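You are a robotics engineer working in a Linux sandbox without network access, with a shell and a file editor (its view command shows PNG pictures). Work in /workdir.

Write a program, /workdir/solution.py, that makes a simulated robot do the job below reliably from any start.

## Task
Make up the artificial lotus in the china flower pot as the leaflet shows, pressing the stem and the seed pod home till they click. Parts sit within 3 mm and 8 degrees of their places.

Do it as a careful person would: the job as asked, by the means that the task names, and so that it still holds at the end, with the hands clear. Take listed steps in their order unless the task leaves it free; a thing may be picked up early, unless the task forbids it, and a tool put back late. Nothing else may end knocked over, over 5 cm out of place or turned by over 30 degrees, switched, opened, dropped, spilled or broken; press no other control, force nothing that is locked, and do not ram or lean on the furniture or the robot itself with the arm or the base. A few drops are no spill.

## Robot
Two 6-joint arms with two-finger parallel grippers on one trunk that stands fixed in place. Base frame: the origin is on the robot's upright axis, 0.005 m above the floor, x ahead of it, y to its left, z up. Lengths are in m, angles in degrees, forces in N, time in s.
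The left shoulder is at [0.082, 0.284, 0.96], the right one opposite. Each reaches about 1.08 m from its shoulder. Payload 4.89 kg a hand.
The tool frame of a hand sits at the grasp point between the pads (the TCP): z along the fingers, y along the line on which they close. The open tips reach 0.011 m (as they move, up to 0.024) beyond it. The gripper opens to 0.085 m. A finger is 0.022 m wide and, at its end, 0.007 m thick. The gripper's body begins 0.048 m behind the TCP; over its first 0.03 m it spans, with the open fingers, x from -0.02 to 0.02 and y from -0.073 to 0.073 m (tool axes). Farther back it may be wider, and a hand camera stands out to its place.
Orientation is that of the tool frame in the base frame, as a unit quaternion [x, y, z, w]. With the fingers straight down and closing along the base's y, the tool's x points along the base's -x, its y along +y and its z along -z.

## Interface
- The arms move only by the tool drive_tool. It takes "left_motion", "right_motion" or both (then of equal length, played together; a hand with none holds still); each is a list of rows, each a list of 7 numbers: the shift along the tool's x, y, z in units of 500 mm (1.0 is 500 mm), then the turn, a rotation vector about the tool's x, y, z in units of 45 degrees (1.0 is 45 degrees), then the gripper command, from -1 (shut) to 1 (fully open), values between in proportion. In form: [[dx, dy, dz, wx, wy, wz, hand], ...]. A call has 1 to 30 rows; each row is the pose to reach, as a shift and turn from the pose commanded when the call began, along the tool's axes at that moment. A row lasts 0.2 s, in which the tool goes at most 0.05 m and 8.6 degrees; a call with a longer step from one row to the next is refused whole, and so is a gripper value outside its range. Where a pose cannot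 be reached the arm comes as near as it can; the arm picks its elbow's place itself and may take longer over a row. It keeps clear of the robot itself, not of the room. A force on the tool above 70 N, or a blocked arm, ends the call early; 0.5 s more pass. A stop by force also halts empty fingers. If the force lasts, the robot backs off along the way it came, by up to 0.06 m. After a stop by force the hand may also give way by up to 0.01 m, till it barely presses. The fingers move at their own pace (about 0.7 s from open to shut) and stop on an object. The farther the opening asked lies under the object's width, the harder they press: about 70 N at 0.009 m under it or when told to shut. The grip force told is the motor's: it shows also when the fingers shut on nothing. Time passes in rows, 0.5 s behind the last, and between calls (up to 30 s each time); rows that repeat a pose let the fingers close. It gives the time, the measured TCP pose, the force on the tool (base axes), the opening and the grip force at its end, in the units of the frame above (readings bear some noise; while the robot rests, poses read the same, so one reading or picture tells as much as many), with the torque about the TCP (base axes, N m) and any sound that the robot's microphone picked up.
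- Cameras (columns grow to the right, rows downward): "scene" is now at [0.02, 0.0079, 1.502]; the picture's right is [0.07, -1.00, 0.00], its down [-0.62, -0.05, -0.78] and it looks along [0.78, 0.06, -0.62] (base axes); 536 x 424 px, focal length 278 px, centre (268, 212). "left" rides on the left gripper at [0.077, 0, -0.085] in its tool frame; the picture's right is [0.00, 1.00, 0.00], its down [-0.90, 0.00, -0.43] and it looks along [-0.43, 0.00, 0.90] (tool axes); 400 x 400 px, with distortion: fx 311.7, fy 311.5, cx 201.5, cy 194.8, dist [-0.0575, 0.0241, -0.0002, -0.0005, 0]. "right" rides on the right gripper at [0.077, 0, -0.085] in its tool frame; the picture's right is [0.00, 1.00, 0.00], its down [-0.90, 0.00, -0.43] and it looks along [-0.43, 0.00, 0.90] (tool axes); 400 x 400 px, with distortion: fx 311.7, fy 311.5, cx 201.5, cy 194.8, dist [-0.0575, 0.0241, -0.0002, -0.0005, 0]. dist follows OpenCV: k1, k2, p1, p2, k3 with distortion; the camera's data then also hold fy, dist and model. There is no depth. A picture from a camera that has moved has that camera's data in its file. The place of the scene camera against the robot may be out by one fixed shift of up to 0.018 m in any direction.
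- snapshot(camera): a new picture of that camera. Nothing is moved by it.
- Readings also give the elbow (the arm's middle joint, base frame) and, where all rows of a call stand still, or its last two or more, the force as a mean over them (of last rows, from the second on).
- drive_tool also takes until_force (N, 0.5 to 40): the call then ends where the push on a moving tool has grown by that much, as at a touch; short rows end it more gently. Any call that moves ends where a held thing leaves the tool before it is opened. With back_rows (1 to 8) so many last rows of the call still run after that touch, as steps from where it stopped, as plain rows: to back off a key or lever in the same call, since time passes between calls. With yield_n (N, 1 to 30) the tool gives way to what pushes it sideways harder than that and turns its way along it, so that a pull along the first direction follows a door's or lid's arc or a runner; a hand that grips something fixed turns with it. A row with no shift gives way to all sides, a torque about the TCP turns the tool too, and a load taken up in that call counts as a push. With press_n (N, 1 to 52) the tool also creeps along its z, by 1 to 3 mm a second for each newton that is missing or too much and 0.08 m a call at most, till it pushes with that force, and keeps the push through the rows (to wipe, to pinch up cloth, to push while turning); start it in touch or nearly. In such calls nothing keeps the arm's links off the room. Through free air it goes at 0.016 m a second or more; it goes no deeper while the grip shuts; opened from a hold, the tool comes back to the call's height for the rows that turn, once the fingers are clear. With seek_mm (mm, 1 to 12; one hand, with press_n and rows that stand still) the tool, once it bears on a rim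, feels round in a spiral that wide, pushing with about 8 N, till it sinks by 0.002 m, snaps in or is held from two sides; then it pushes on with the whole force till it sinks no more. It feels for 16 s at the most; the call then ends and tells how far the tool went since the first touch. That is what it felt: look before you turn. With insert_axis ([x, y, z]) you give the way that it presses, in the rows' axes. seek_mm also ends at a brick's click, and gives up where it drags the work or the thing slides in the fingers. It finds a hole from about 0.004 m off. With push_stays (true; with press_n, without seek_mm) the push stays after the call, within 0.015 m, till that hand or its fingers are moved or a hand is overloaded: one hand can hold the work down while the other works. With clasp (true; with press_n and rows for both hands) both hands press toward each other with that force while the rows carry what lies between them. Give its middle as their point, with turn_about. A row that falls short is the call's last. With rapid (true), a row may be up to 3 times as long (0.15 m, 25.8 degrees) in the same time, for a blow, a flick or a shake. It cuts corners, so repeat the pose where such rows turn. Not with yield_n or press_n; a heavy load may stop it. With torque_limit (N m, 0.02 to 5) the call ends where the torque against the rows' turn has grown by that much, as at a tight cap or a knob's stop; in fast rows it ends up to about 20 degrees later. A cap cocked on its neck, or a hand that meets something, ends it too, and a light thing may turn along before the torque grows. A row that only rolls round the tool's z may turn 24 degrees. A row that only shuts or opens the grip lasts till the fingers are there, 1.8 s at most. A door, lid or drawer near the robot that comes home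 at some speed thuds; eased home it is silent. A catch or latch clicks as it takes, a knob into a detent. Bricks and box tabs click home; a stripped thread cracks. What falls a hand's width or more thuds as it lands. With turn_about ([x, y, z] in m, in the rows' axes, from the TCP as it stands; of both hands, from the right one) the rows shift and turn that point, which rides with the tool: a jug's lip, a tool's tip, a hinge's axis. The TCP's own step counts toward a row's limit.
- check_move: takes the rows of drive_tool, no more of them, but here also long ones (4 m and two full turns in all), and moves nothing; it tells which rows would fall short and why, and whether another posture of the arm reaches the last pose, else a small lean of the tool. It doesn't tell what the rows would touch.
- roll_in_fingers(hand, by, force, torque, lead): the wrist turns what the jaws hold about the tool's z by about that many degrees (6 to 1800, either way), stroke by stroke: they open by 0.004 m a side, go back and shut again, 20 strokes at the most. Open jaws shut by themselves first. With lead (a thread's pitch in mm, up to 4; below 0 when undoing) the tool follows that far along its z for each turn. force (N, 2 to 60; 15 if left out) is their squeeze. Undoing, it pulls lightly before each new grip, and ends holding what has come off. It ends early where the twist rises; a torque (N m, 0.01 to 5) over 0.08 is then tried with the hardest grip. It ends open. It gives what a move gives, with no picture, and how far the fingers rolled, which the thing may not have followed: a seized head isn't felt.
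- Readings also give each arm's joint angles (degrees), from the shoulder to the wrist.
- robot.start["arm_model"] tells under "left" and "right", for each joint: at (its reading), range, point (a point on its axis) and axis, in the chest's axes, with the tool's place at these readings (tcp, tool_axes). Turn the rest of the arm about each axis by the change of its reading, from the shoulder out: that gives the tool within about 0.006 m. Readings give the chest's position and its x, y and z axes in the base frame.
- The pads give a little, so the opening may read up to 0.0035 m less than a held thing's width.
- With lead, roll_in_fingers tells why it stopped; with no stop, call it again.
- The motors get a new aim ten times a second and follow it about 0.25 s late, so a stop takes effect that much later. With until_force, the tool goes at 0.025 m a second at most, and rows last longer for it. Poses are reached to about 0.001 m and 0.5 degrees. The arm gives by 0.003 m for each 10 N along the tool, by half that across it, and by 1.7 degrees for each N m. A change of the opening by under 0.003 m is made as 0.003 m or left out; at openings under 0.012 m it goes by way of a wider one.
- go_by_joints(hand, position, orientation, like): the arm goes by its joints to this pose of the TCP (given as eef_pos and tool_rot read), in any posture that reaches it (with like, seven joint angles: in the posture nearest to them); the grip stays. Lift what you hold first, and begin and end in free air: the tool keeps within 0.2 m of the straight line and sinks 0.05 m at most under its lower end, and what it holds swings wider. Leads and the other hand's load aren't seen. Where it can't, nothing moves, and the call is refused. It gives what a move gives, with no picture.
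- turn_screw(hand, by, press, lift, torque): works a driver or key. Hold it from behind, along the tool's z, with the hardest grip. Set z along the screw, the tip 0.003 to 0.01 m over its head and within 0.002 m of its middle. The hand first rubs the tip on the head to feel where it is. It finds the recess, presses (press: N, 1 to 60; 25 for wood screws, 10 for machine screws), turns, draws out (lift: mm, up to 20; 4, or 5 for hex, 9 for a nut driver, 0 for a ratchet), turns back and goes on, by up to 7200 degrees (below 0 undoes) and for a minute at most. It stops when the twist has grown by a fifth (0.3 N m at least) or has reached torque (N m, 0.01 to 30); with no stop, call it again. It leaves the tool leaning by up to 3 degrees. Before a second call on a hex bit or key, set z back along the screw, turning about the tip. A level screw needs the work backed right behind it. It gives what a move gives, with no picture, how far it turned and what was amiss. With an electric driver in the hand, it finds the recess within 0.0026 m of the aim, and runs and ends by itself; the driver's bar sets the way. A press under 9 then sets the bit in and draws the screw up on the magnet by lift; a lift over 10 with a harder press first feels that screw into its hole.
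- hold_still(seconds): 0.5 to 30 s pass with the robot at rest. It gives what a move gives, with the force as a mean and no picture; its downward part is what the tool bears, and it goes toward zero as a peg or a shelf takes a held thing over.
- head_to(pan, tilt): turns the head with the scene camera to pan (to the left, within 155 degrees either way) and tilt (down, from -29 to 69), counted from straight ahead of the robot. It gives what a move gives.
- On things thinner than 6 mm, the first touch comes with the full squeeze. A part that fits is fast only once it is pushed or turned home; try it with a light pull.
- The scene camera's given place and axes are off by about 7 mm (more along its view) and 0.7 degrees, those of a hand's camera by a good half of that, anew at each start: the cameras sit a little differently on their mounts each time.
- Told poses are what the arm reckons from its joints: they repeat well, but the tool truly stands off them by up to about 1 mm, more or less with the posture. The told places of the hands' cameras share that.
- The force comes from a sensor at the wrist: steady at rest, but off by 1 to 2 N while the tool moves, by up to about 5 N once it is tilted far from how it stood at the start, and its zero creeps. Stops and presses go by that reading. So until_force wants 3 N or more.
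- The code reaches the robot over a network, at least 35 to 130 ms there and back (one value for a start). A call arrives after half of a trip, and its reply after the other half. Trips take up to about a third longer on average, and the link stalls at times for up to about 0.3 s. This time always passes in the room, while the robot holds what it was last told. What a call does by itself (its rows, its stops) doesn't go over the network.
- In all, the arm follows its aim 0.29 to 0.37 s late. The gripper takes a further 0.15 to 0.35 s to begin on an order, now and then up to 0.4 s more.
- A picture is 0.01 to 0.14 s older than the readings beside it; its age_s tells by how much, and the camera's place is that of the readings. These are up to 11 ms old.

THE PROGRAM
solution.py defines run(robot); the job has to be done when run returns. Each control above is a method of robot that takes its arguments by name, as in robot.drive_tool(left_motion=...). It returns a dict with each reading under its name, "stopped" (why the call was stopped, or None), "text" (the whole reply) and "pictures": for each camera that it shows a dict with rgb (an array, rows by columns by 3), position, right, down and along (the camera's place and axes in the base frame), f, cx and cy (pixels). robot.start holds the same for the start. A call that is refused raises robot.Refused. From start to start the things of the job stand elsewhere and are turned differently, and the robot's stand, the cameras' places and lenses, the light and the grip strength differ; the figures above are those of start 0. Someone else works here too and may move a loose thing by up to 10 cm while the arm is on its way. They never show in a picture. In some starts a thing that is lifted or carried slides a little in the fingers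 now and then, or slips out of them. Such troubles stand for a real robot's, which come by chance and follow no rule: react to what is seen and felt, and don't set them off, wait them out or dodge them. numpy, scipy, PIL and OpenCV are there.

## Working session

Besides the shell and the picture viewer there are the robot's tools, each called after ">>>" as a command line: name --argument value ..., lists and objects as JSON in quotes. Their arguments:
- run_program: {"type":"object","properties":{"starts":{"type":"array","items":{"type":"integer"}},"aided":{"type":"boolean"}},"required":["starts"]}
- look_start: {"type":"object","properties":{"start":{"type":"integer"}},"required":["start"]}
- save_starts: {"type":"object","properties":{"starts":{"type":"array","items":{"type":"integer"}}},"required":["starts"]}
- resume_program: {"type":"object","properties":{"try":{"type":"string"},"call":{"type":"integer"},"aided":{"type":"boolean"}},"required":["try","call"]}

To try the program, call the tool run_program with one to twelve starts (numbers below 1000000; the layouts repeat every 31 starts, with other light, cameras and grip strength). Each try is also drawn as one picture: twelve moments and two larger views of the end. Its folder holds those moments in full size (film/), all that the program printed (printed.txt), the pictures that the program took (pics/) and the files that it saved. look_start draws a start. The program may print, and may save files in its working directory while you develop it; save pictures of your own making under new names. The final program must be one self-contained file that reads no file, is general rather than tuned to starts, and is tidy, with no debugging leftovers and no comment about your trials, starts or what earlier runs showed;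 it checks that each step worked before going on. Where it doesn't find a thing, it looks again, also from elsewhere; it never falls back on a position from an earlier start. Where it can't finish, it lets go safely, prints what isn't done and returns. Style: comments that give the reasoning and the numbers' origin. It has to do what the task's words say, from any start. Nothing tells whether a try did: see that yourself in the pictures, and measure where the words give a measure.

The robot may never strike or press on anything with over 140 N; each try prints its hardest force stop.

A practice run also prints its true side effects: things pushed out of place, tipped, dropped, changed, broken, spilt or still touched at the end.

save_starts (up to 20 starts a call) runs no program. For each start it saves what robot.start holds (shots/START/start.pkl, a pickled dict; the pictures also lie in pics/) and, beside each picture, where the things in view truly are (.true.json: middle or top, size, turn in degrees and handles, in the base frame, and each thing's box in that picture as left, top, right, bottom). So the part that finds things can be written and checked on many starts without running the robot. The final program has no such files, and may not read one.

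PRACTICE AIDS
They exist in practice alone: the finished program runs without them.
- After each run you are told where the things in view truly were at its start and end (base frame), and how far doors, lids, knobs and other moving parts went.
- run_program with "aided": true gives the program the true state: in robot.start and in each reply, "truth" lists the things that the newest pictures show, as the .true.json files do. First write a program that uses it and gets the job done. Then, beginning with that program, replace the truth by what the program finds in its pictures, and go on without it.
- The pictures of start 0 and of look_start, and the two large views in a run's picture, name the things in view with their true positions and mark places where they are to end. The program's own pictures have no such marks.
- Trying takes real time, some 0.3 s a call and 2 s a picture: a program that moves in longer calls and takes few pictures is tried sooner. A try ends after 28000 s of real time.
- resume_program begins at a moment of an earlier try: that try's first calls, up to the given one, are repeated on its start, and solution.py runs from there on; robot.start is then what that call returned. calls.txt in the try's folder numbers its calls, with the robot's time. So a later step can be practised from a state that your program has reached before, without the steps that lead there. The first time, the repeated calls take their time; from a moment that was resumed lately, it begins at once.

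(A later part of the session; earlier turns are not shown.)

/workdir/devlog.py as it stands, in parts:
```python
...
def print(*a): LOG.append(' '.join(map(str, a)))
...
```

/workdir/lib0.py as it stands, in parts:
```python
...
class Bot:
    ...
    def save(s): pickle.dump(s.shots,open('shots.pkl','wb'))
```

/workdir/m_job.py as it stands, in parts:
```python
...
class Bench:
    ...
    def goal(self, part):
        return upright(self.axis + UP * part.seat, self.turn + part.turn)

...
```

View /workdir/runs/053_start419/film.png

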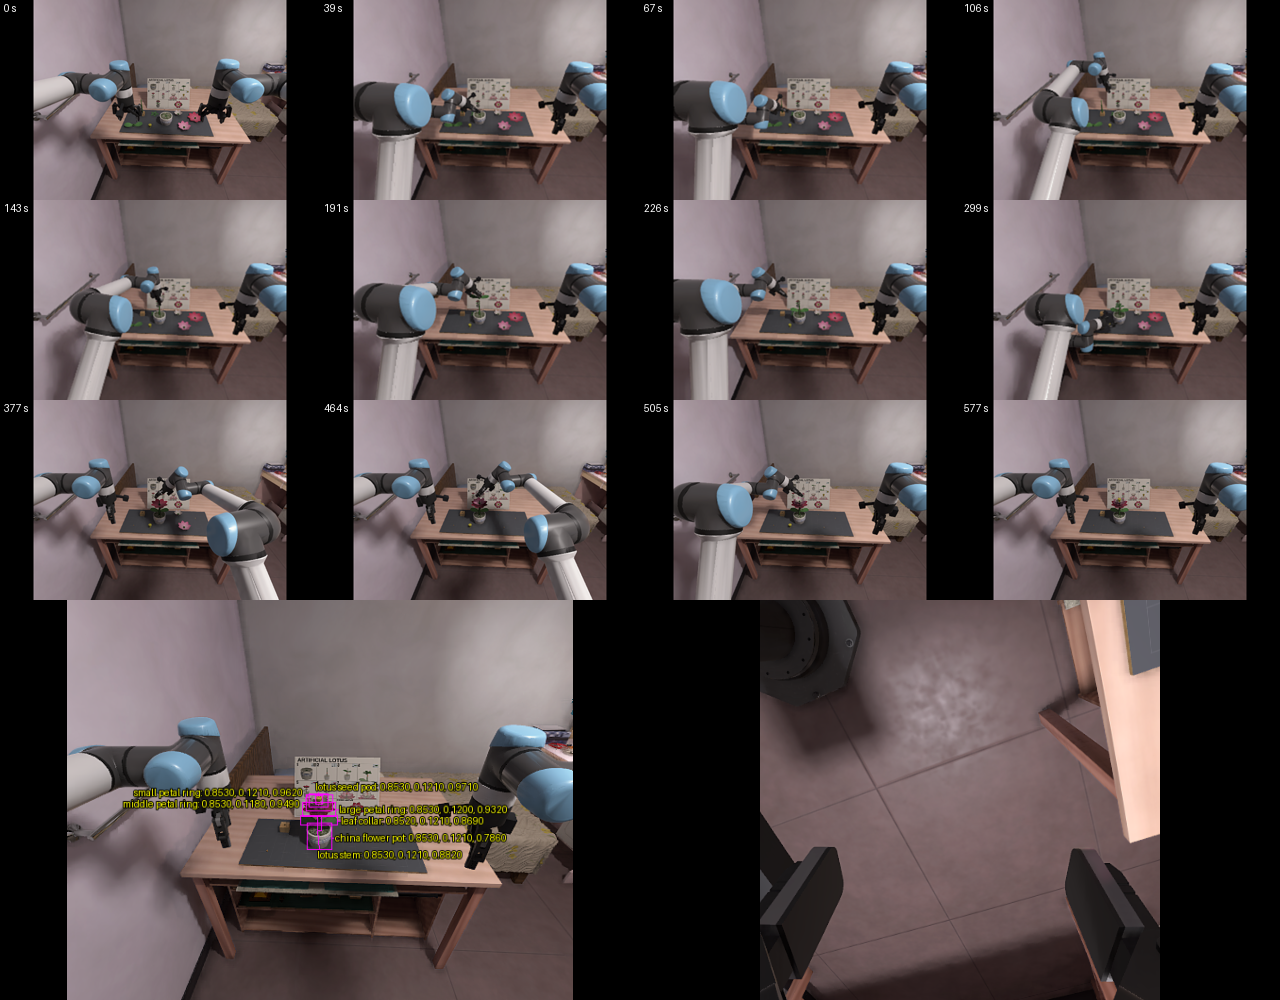

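```bash
cd /workdir && ls; ls runs/053_start419 runs/053_start419/film; ls runs/053_start419/pics | head -40; for s in 418 419 420 421 422 423 424; do echo "== $s"; cat runs/053_start$s/printed.txt; grep -ciE "click" runs/053_start$s/calls.txt; grep -iE "thud|left the|slip" runs/053_start$s/calls.txt | head; done; head -30 runs/053_start419/calls.txt | cut -c1-220
```

```text
__pycache__
bak
build.sh
dev.py
devlog.py
ex1.py
ex10.py
ex11.py
ex12.py
ex13.py
ex14.py
ex2.py
ex3.py
ex4.py
ex5.py
ex6.py
ex7.py
ex8.py
ex9.py
geo.py
hist.py
kin.py
lib0.py
m_arm.py
m_job.py
m_motion.py
m_parts.py
m_see.py
m_view.py
mont.py
mounts.pkl
off.py
pics
runs
shots
show.py
slides.py
slides2.py
solution.py
start0
stems.pkl
t1.py
t10.py
t11.py
t12.py
t13.py
t14.py
t15.py
t16.py
t17.py
t18.py
t19.py
t2.py
t20.py
t21.py
t22.py
t23.py
t24.py
t25.py
t26.py
t27.py
t28.py
t29.py
t3.py
t30.py
t31.py
t32.py
t33.py
t34.py
t35.py
t35b.py
t36.py
t37.py
t38.py
t39.py
t4.py
t40.py
t41.py
t42.py
t43.py
t44.py
t5.py
t6.py
t7.py
t8.py
t9.py
v
runs/053_start419:
calls.txt
film
film.png
pics
printed.txt
solution.py

runs/053_start419/film:
00_0s.png
01_39s.png
02_67s.png
03_106s.png
04_143s.png
05_191s.png
06_226s.png
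07_299s.png
08_377s.png
09_464s.png
10_505s.png
11_577s.png
000_left.json
000_left.png
000_right.json
000_right.png
000_scene.json
000_scene.png
006_left.json
006_left.png
008_left.json
008_left.png
011_left.json
011_left.png
013_left.json
013_left.png
016_left.json
016_left.png
018_left.json
018_left.png
021_left.json
021_left.png
023_left.json
023_left.png
026_left.json
026_left.png
028_left.json
028_left.png
030_left.json
030_left.png
033_left.json
033_left.png
035_left.json
035_left.png
037_left.json
037_left.png
040_left.json
040_left.png
042_left.json
042_left.png
045_left.json
045_left.png
== 418
The lotus is made up.
0
== 419
The lotus is made up.
0
== 420
The lotus is made up.
0
== 421
The lotus is made up.
0
== 422
The lotus is made up.
0
== 423
The lotus is made up.
0
== 424
The lotus is made up.
0
1 8.5 s drive_tool
2 12.4 s drive_tool
3 15.3 s drive_tool
4 15.4 s snapshot
5 18.0 s drive_tool
6 18.1 s snapshot
7 22.5 s drive_tool
8 22.6 s snapshot
9 25.8 s drive_tool
10 25.9 s snapshot
11 27.8 s drive_tool
12 27.8 s snapshot
13 30.6 s drive_tool
14 30.7 s snapshot
15 33.7 s drive_tool
16 33.8 s snapshot
17 36.4 s drive_tool
18 36.5 s snapshot
19 38.9 s drive_tool
20 39.0 s snapshot
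21 40.8 s drive_tool
22 40.9 s snapshot
23 43.7 s drive_tool
24 43.8 s snapshot
25 46.6 s drive_tool
26 46.7 s snapshot
27 49.6 s drive_tool
28 49.7 s snapshot
29 51.5 s drive_tool
30 51.6 s snapshot
```

```bash
cd /workdir && python3 - <<'E'
from PIL import Image
import glob
fs=sorted(glob.glob('runs/053_start419/film/*.png'))[:6]
ims=[Image.open(f) for f in fs]
print(ims[0].size)
W=Image.new('RGB',(3*560,2*480))
for i,im in enumerate(ims):
    W.paste(im.crop((130,90,410,330)).resize((560,480),Image.LANCZOS),((i%3)*560,(i//3)*480))
W.save('v/chk419.png')
E
echo ---; grep -nE "petals|Ring\(|middle" solution.py | head -30; echo ---; for s in 418 421; do echo $s; awk '{print $4}' runs/053_start$s/calls.txt | sort | uniq -c; done
```

```text
(640, 400)
---
3:The leaflet's order is stem, leaf collar, calyx, large, middle and small petal ring, seed pod.
162:        """The leaflet stands 0.18 behind the board's middle, leans back by 28 degrees and is 0.265 high."""
215:            ways += [[origin, *middle, goal] for middle in (vias[:1], vias[1:], [np.mean(vias, 0)], vias, detour)]
256:        self.middle = np.array([picture["cx"], picture["cy"]])
305:        return self.middle + self.focal * np.stack([x * gain + 2 * p1 * x * y + p2 * (r2 + 2 * x * x),
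309:        plain = ((np.asarray(pixels, float) - self.middle) / self.focal).reshape(-1, 1, 2)
345:    """Find the views' common mount from the speckled, level gravel in the pot, whose middle is roughly `gravel`.
348:    right mount and the right height of the gravel make all views agree. Gives the gravel's middle, the misfit (about
386:        middle = views[0].project(gravel)
389:        gravel = views[0].on_level(middle, fit.x[6])[0]
634:    best, which, middle = scores.max(0), scores.argmax(0), scores.shape[1] // 2
638:        places.append(place_of(centre + np.array([x - middle, y - middle, 0]) * cell, stances[which[y, x]]))
666:    """Seek the dark grey 0.74 x 0.3 m work board on the wooden table. Gives a score up to 1, its facing and its middle.
685:        middle = np.array([0.7, 0.0, z])
686:        plan = cv2.GaussianBlur(view.plan(middle, half * cell, cell, woodiness), (0, 0), 1.0)
694:            yield score[y, x], facing, middle + cell * ((x - half) * flat(facing) + (y - half) * flat(facing + 90))
724:MIDDLE = Shape("middle petal ring", 7, [(35, 17.1, 20.4), (41.8, 14.6, 24.5), (48.8, 8.3, 29.1), (53.6, 0.6, 32)],
787:# second, and each hub adds 12 mm. Hubs are pinched with the pads' lowest corner, which reaches down between the petals.
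799:LOW_HUBS = (CALYX, LARGE, MIDDLE)  # only 5 to 7 mm of these hubs stand above the petals
910:        self.point[1] = 0  # closing has pushed it to the middle
970:        self.axis = self.turn = None  # the middle of the pot's foot, and the bearing from which the turns count
1167:                    middle = view.on_level([view.middle], self.axis[2] + other.stand)[0]
1168:                    place, merit = self.search(other, [view], middle, 0.34, 0.002)
1254:        middle, cell = self.axis + UP * 0.05, 0.003
1255:        scores = cv2.matchTemplate(self.scene().plan(middle, 0.18, cell), before.plan(middle, 0.06, cell),
1341:            # The petals slope down to the hub, so narrower jaws get deeper: touch, narrow, and touch again. The last
1458:        """Open, no wider than the petals allow, and rise. The part's place is forgotten, so it will be looked at."""
---
418
    236 drive_tool
    107 snapshot
421
    251 drive_tool
    115 snapshot
```

View /workdir/v/chk419.png

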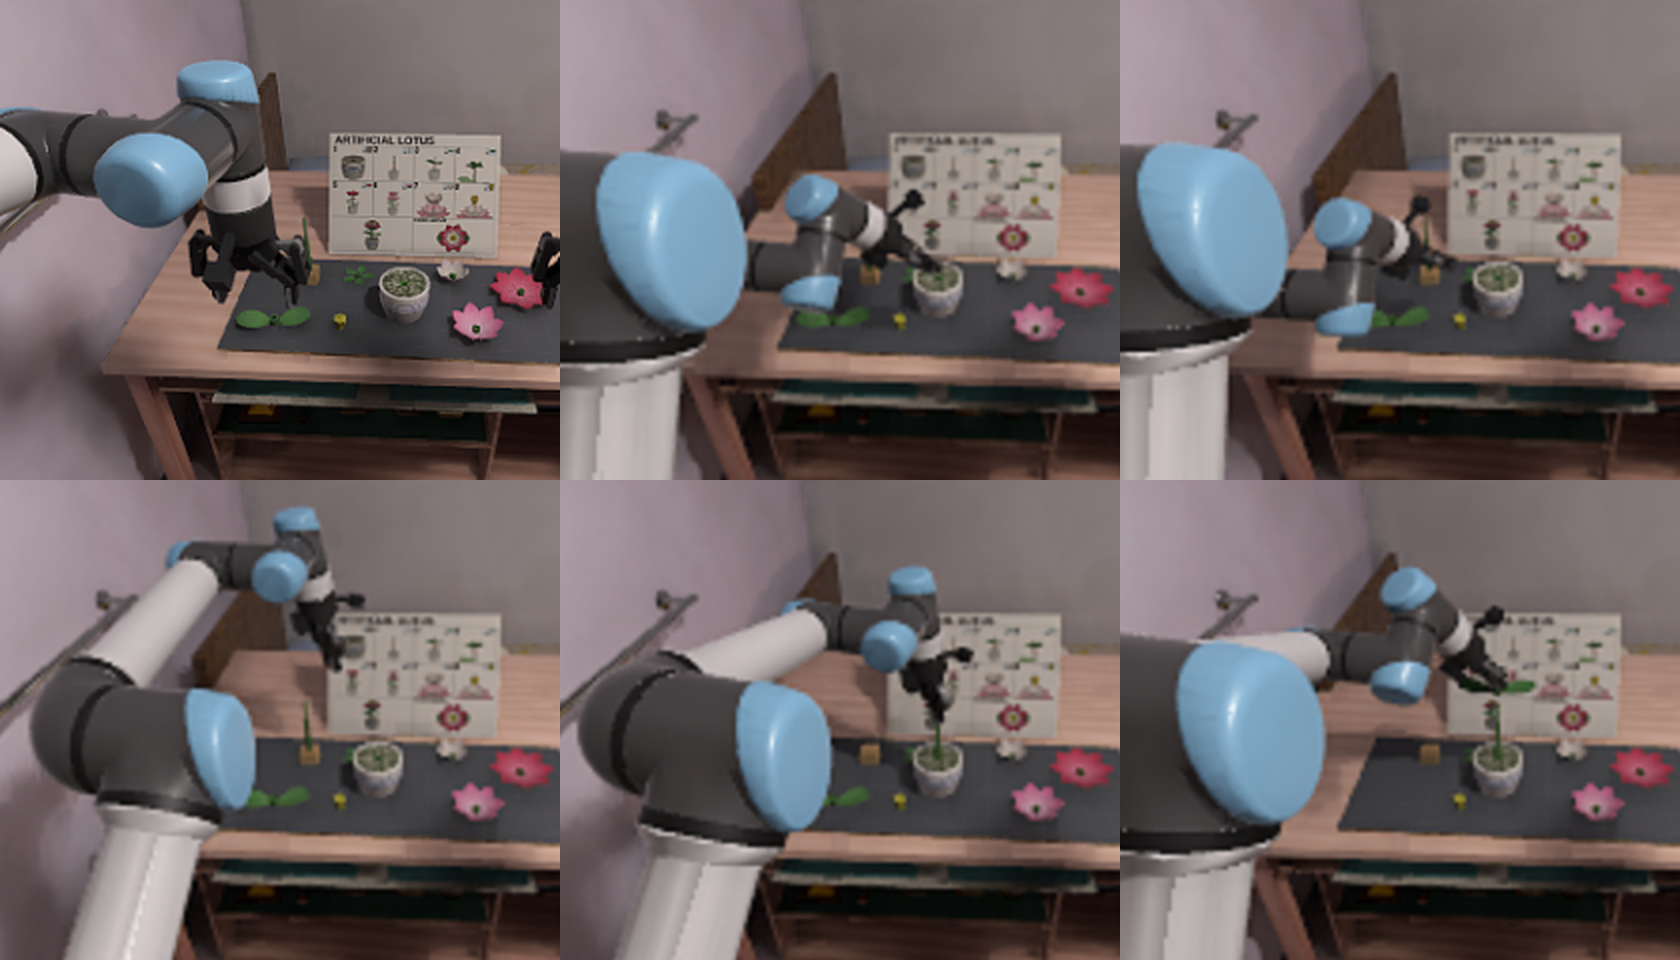

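View /workdir/runs/053_start421/film.png

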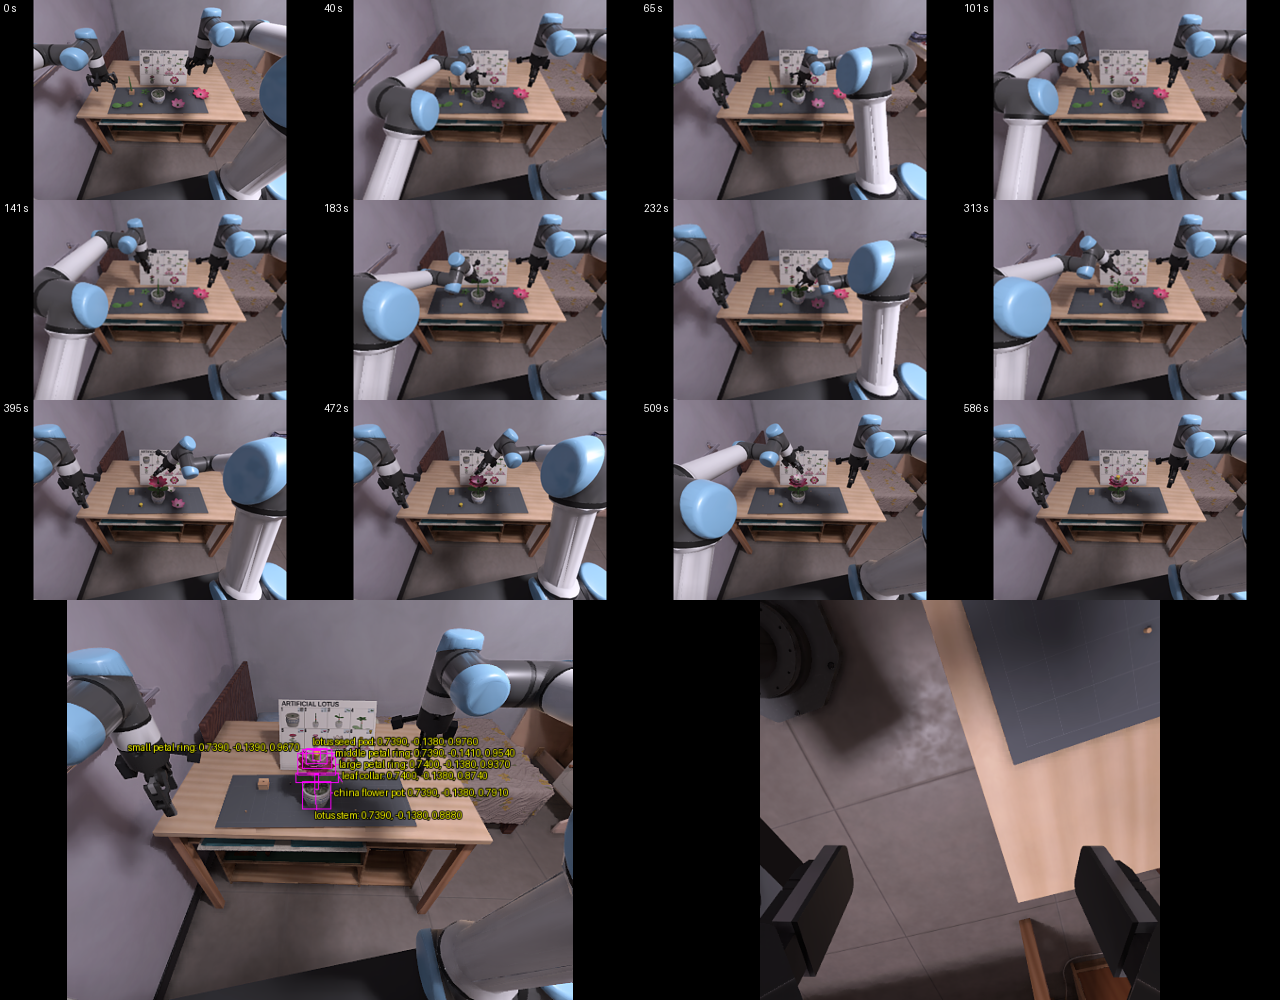

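```bash
cd /workdir && python3 - <<'E'
import numpy as np, json, glob, os
# pot, leaves, large, middle, small, stem, pod
D={418:[(845,69,785,-81),(844,69,867,-81),(844,69,930,-101),(845,66,947,-82),(845,69,960,-66),(845,69,881,-81),(845,69,970,-81)],
419:[(853,121,786,-87),(852,121,869,-87),(853,120,932,-107),(853,118,949,-87),(853,121,962,-72),(853,121,882,-87),(853,121,971,-87)],
420:[(826,79,790,-83),(826,79,872,-82),(826,79,936,-103),(826,76,952,-84),(826,78,965,-69),(826,79,886,-83),(826,79,975,-83)],
421:[(739,-138,791,-99),(740,-138,874,-99),(740,-138,937,61),(739,-141,954,-101),(739,-139,967,-84),(739,-138,888,-99),(739,-138,976,-100)],
422:[(685,365,779,-58),(685,366,861,-57),(684,365,924,-78),(687,363,941,-59),(685,366,954,-42),(685,365,875,-57),(685,365,964,-58)],
423:[(794,104,777,-90),(795,104,860,-90),(794,104,923,-19),(795,101,940,-90),(795,104,953,-75),(794,104,874,-90),(794,104,962,-90)],
424:[(800,185,785,-75),(799,186,867,-75),(800,186,931,-95),(800,183,947,-76),(799,185,960,-60),(800,185,881,-75),(800,185,970,-74)]}
names=['leaves','large','middle','small','stem','pod']; goal=[0,24.5,-1.5,15,0,0]; n=[2,8,7,6,1,6]
box=53.6*(1-np.cos(np.pi/7))/2; print('box offset of 7 petals',round(box,2))
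for s,v in D.items():
    p=np.array(v[0],float); out=[]
    for k,q in enumerate(v[1:]):
        q=np.array(q,float); xy=q[:2]-p[:2]
        if k==2: xy-=box*np.array([np.cos(np.radians(q[3])),np.sin(np.radians(q[3]))])
        per=360/n[k]; da=(q[3]-p[3]-goal[k]+per/2)%per-per/2
        out.append(f"{names[k]} {np.hypot(*xy):.1f}mm z{q[2]-p[2]:.0f} {da:+.1f}")
    print(s,' | '.join(out))
# sequence of hand-camera visits: distance of the camera's aim from the pot
for s in D:
    seq=[]
    for f in sorted(glob.glob(f'runs/053_start{s}/pics/*.json')):
        b=os.path.basename(f)[:-5]
        seq.append(b.split('_')[1][0])
    print(s,''.join(seq))
E
python3 - <<'E'
from PIL import Image, ImageDraw
import glob, os
for s in (418,419,420,421,422,423,424):
    fs=[f for f in sorted(glob.glob(f'/workdir/runs/053_start{s}/pics/*.png')) if 'scene' not in f]
    c=14; r=(len(fs)+c-1)//c
    W=Image.new('RGB',(c*120,r*120)); d=ImageDraw.Draw(W)
    for i,f in enumerate(fs):
        W.paste(Image.open(f).resize((120,120),Image.LANCZOS),((i%c)*120,(i//c)*120)); d.text(((i%c)*120+2,(i//c)*120+2),os.path.basename(f)[:5],fill='yellow')
    W.save(f'/workdir/v/seq{s}.png')
E
```

```text
box offset of 7 petals 2.65
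418 leaves 1.0mm z82 +0.0 | large 1.0mm z145 +0.5 | middle 0.5mm z162 +0.5 | small 0.0mm z175 +0.0 | stem 0.0mm z96 +0.0 | pod 0.0mm z185 +0.0
419 leaves 1.0mm z83 +0.0 | large 1.0mm z146 +0.5 | middle 0.4mm z163 +1.5 | small 0.0mm z176 +0.0 | stem 0.0mm z96 +0.0 | pod 0.0mm z185 +0.0
420 leaves 0.0mm z82 +1.0 | large 0.0mm z146 +0.5 | middle 0.5mm z162 +0.5 | small 1.0mm z175 -1.0 | stem 0.0mm z96 +0.0 | pod 0.0mm z185 +0.0
421 leaves 1.0mm z83 +0.0 | large 1.0mm z146 +0.5 | middle 0.6mm z163 -0.5 | small 1.0mm z176 +0.0 | stem 0.0mm z97 +0.0 | pod 0.0mm z185 -1.0
422 leaves 1.0mm z82 +1.0 | large 1.0mm z145 +0.5 | middle 0.7mm z162 +0.5 | small 1.0mm z175 +1.0 | stem 0.0mm z96 +1.0 | pod 0.0mm z185 +0.0
423 leaves 1.0mm z83 +0.0 | large 0.0mm z146 +1.5 | middle 1.1mm z163 +1.5 | small 1.0mm z176 +0.0 | stem 0.0mm z97 +0.0 | pod 0.0mm z185 +0.0
424 leaves 1.4mm z82 +0.0 | large 1.0mm z146 +0.5 | middle 0.9mm z162 +0.5 | small 1.0mm z175 +0.0 | stem 0.0mm z96 +0.0 | pod 0.0mm z185 +1.0
418 lrsllrlllllllllrrrrrrrrrlllsllllslllrrrsrrsrrrrlllsllslllllrrrsrrsrrrrrrrrsrrsrrrrrrrrsrrsrrrrrlllsllsllllllll
419 lrsllllllllllllllllllllrrrrrrrrrlllsllllsllllllsllslllllllsllslllllrrrsrrsrrrrrrrrsrrsrrrrrrrrsrrsrrrrrlllsllsllllllll
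420 lrslllllllllllrrrrrrrrrlllsllllsllllllsllslllllllsllslllllrrrsrrsrrrrrrrrsrrsrrrrrrrrsrrsrrrrrllsllsllllll
421 lrslrrlllllllllrrrrrrrrrlllsllllsllllllsllsllllrrrrrrrrlllsllslllllrrrsrrsrrrrrrrrsrrsrrrrrrrrsrrsrrrrrlllsllsllllllll
422 lrsllllllllllllrrrrrrrrrlllsllllsllllllsllslllllllsllsllllllllsllslllllrrrsrrsrrrrrlllsllsllllllllsllsllllllll
423 lrsllrlllllllllrrrrrrrrrlllsllllsllllllsllslllllllsllslllllrrrsrrsrrrrrrrrsrrsrrrrrrrrsrrsrrrrrlllsllsllllllll
424 lrslllllllllllrrrrrrrrrlllsllllsllllllsllslllllllsllslllllrrrsrrsrrrrrrrrsrrsrrrrrrrrsrrsrrrrrlllsllsllllllll
```

View /workdir/v/seq421.png

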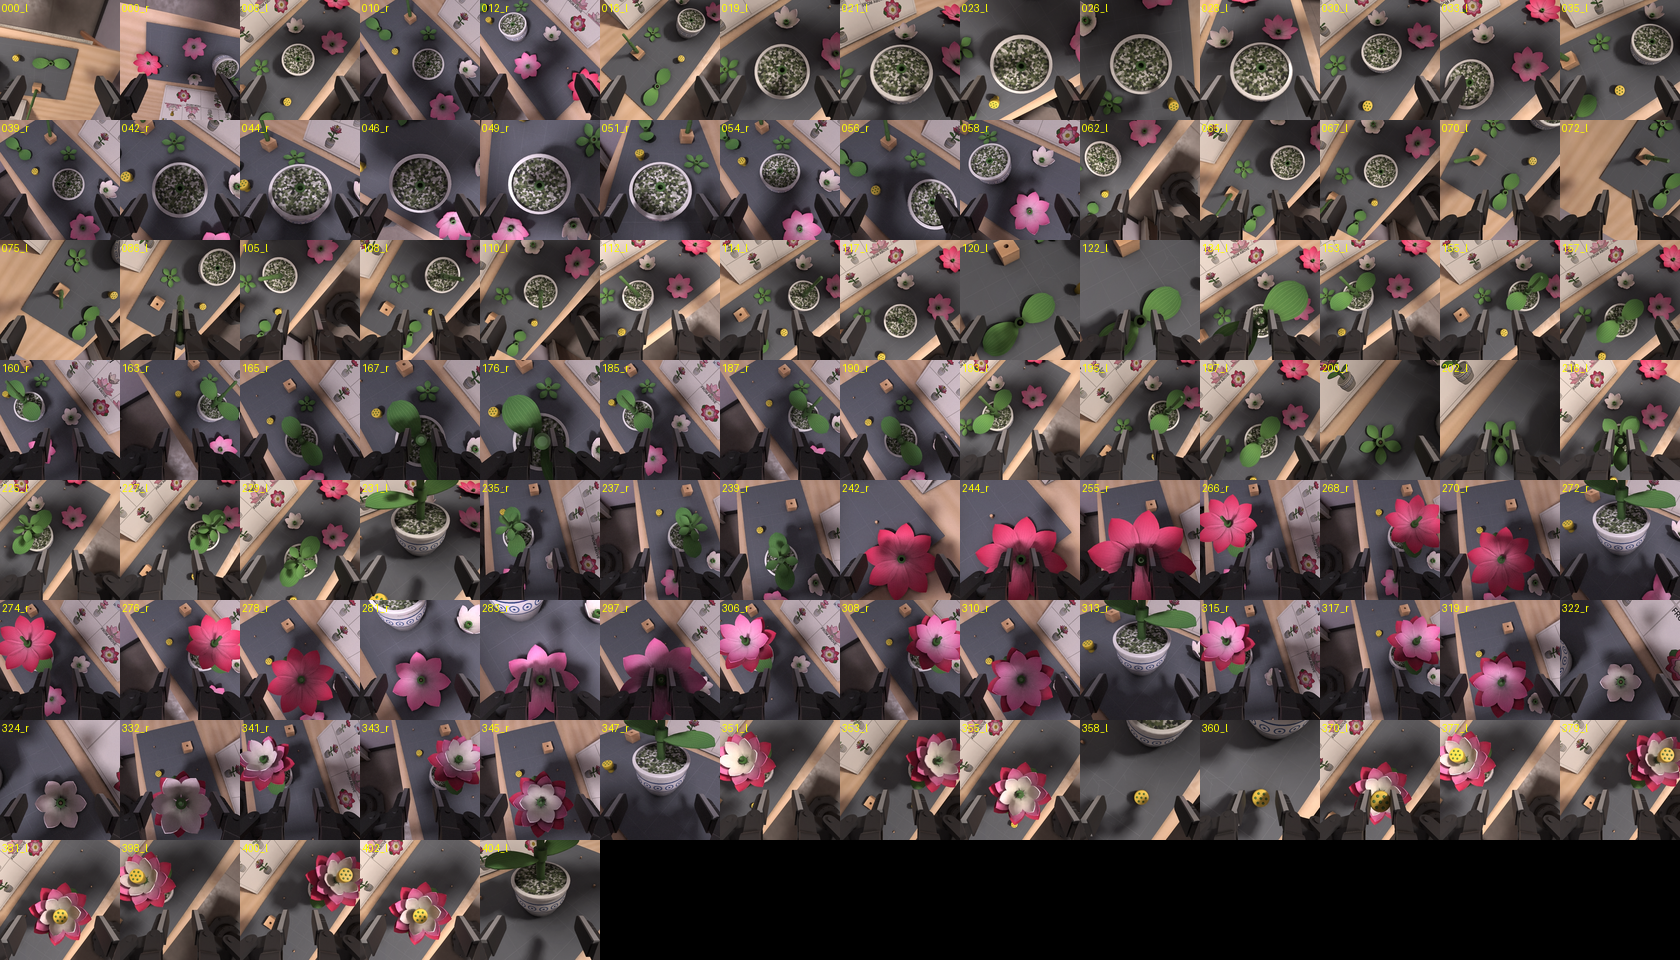

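View /workdir/v/seq419.png

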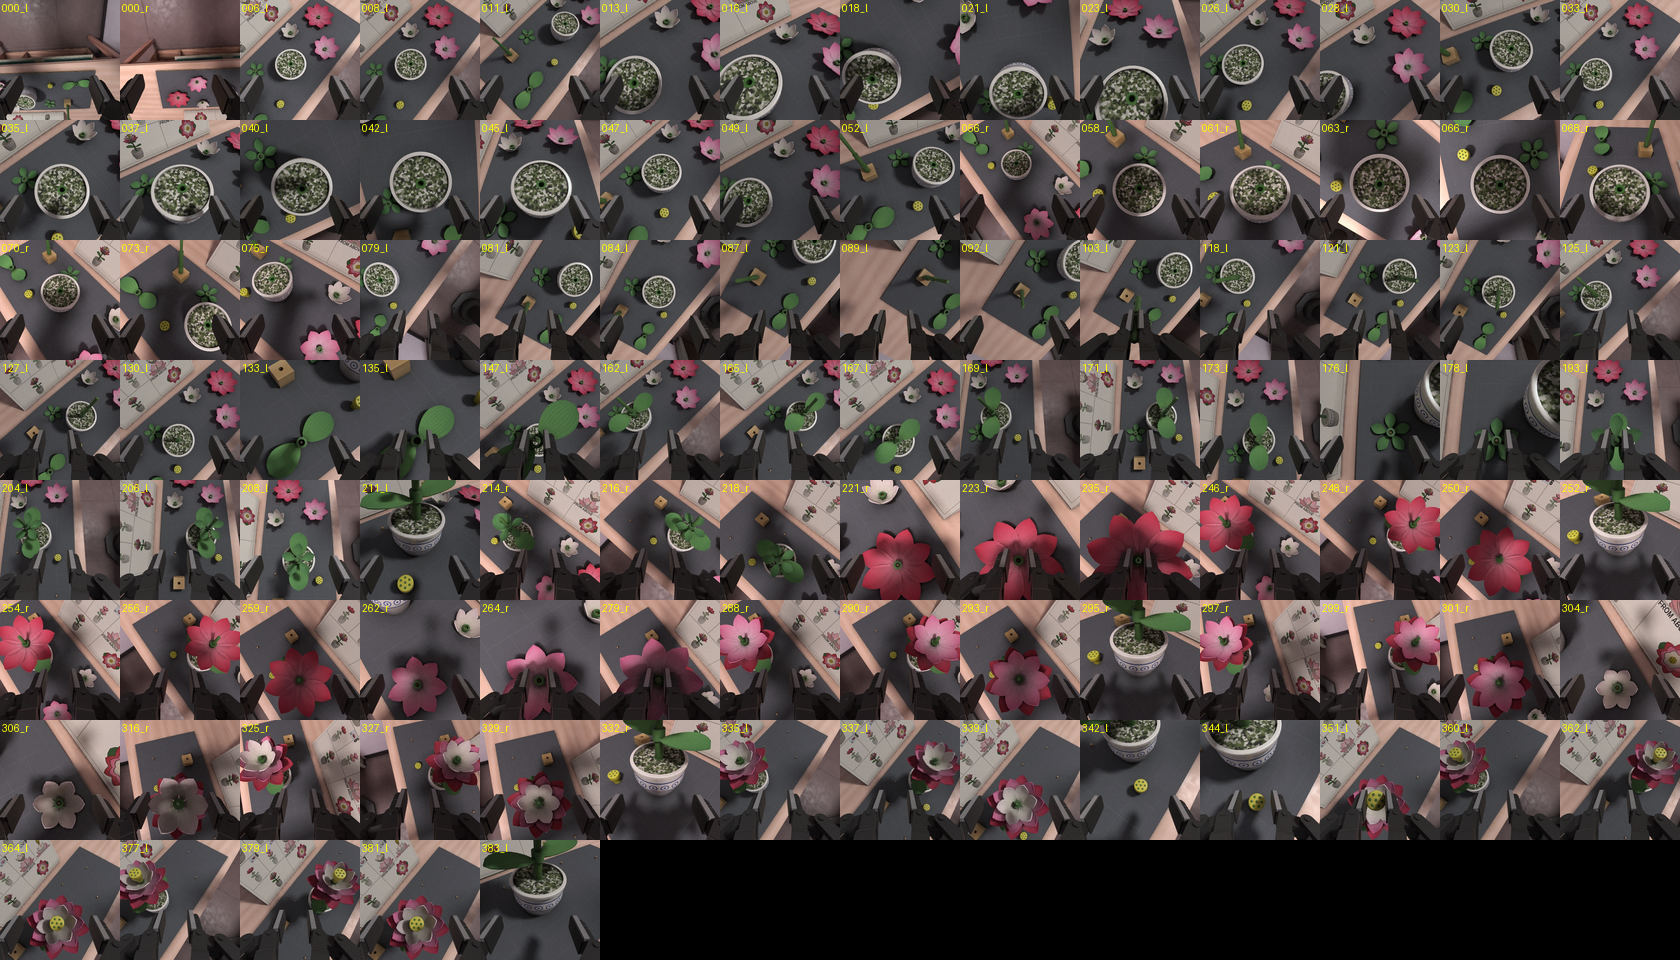

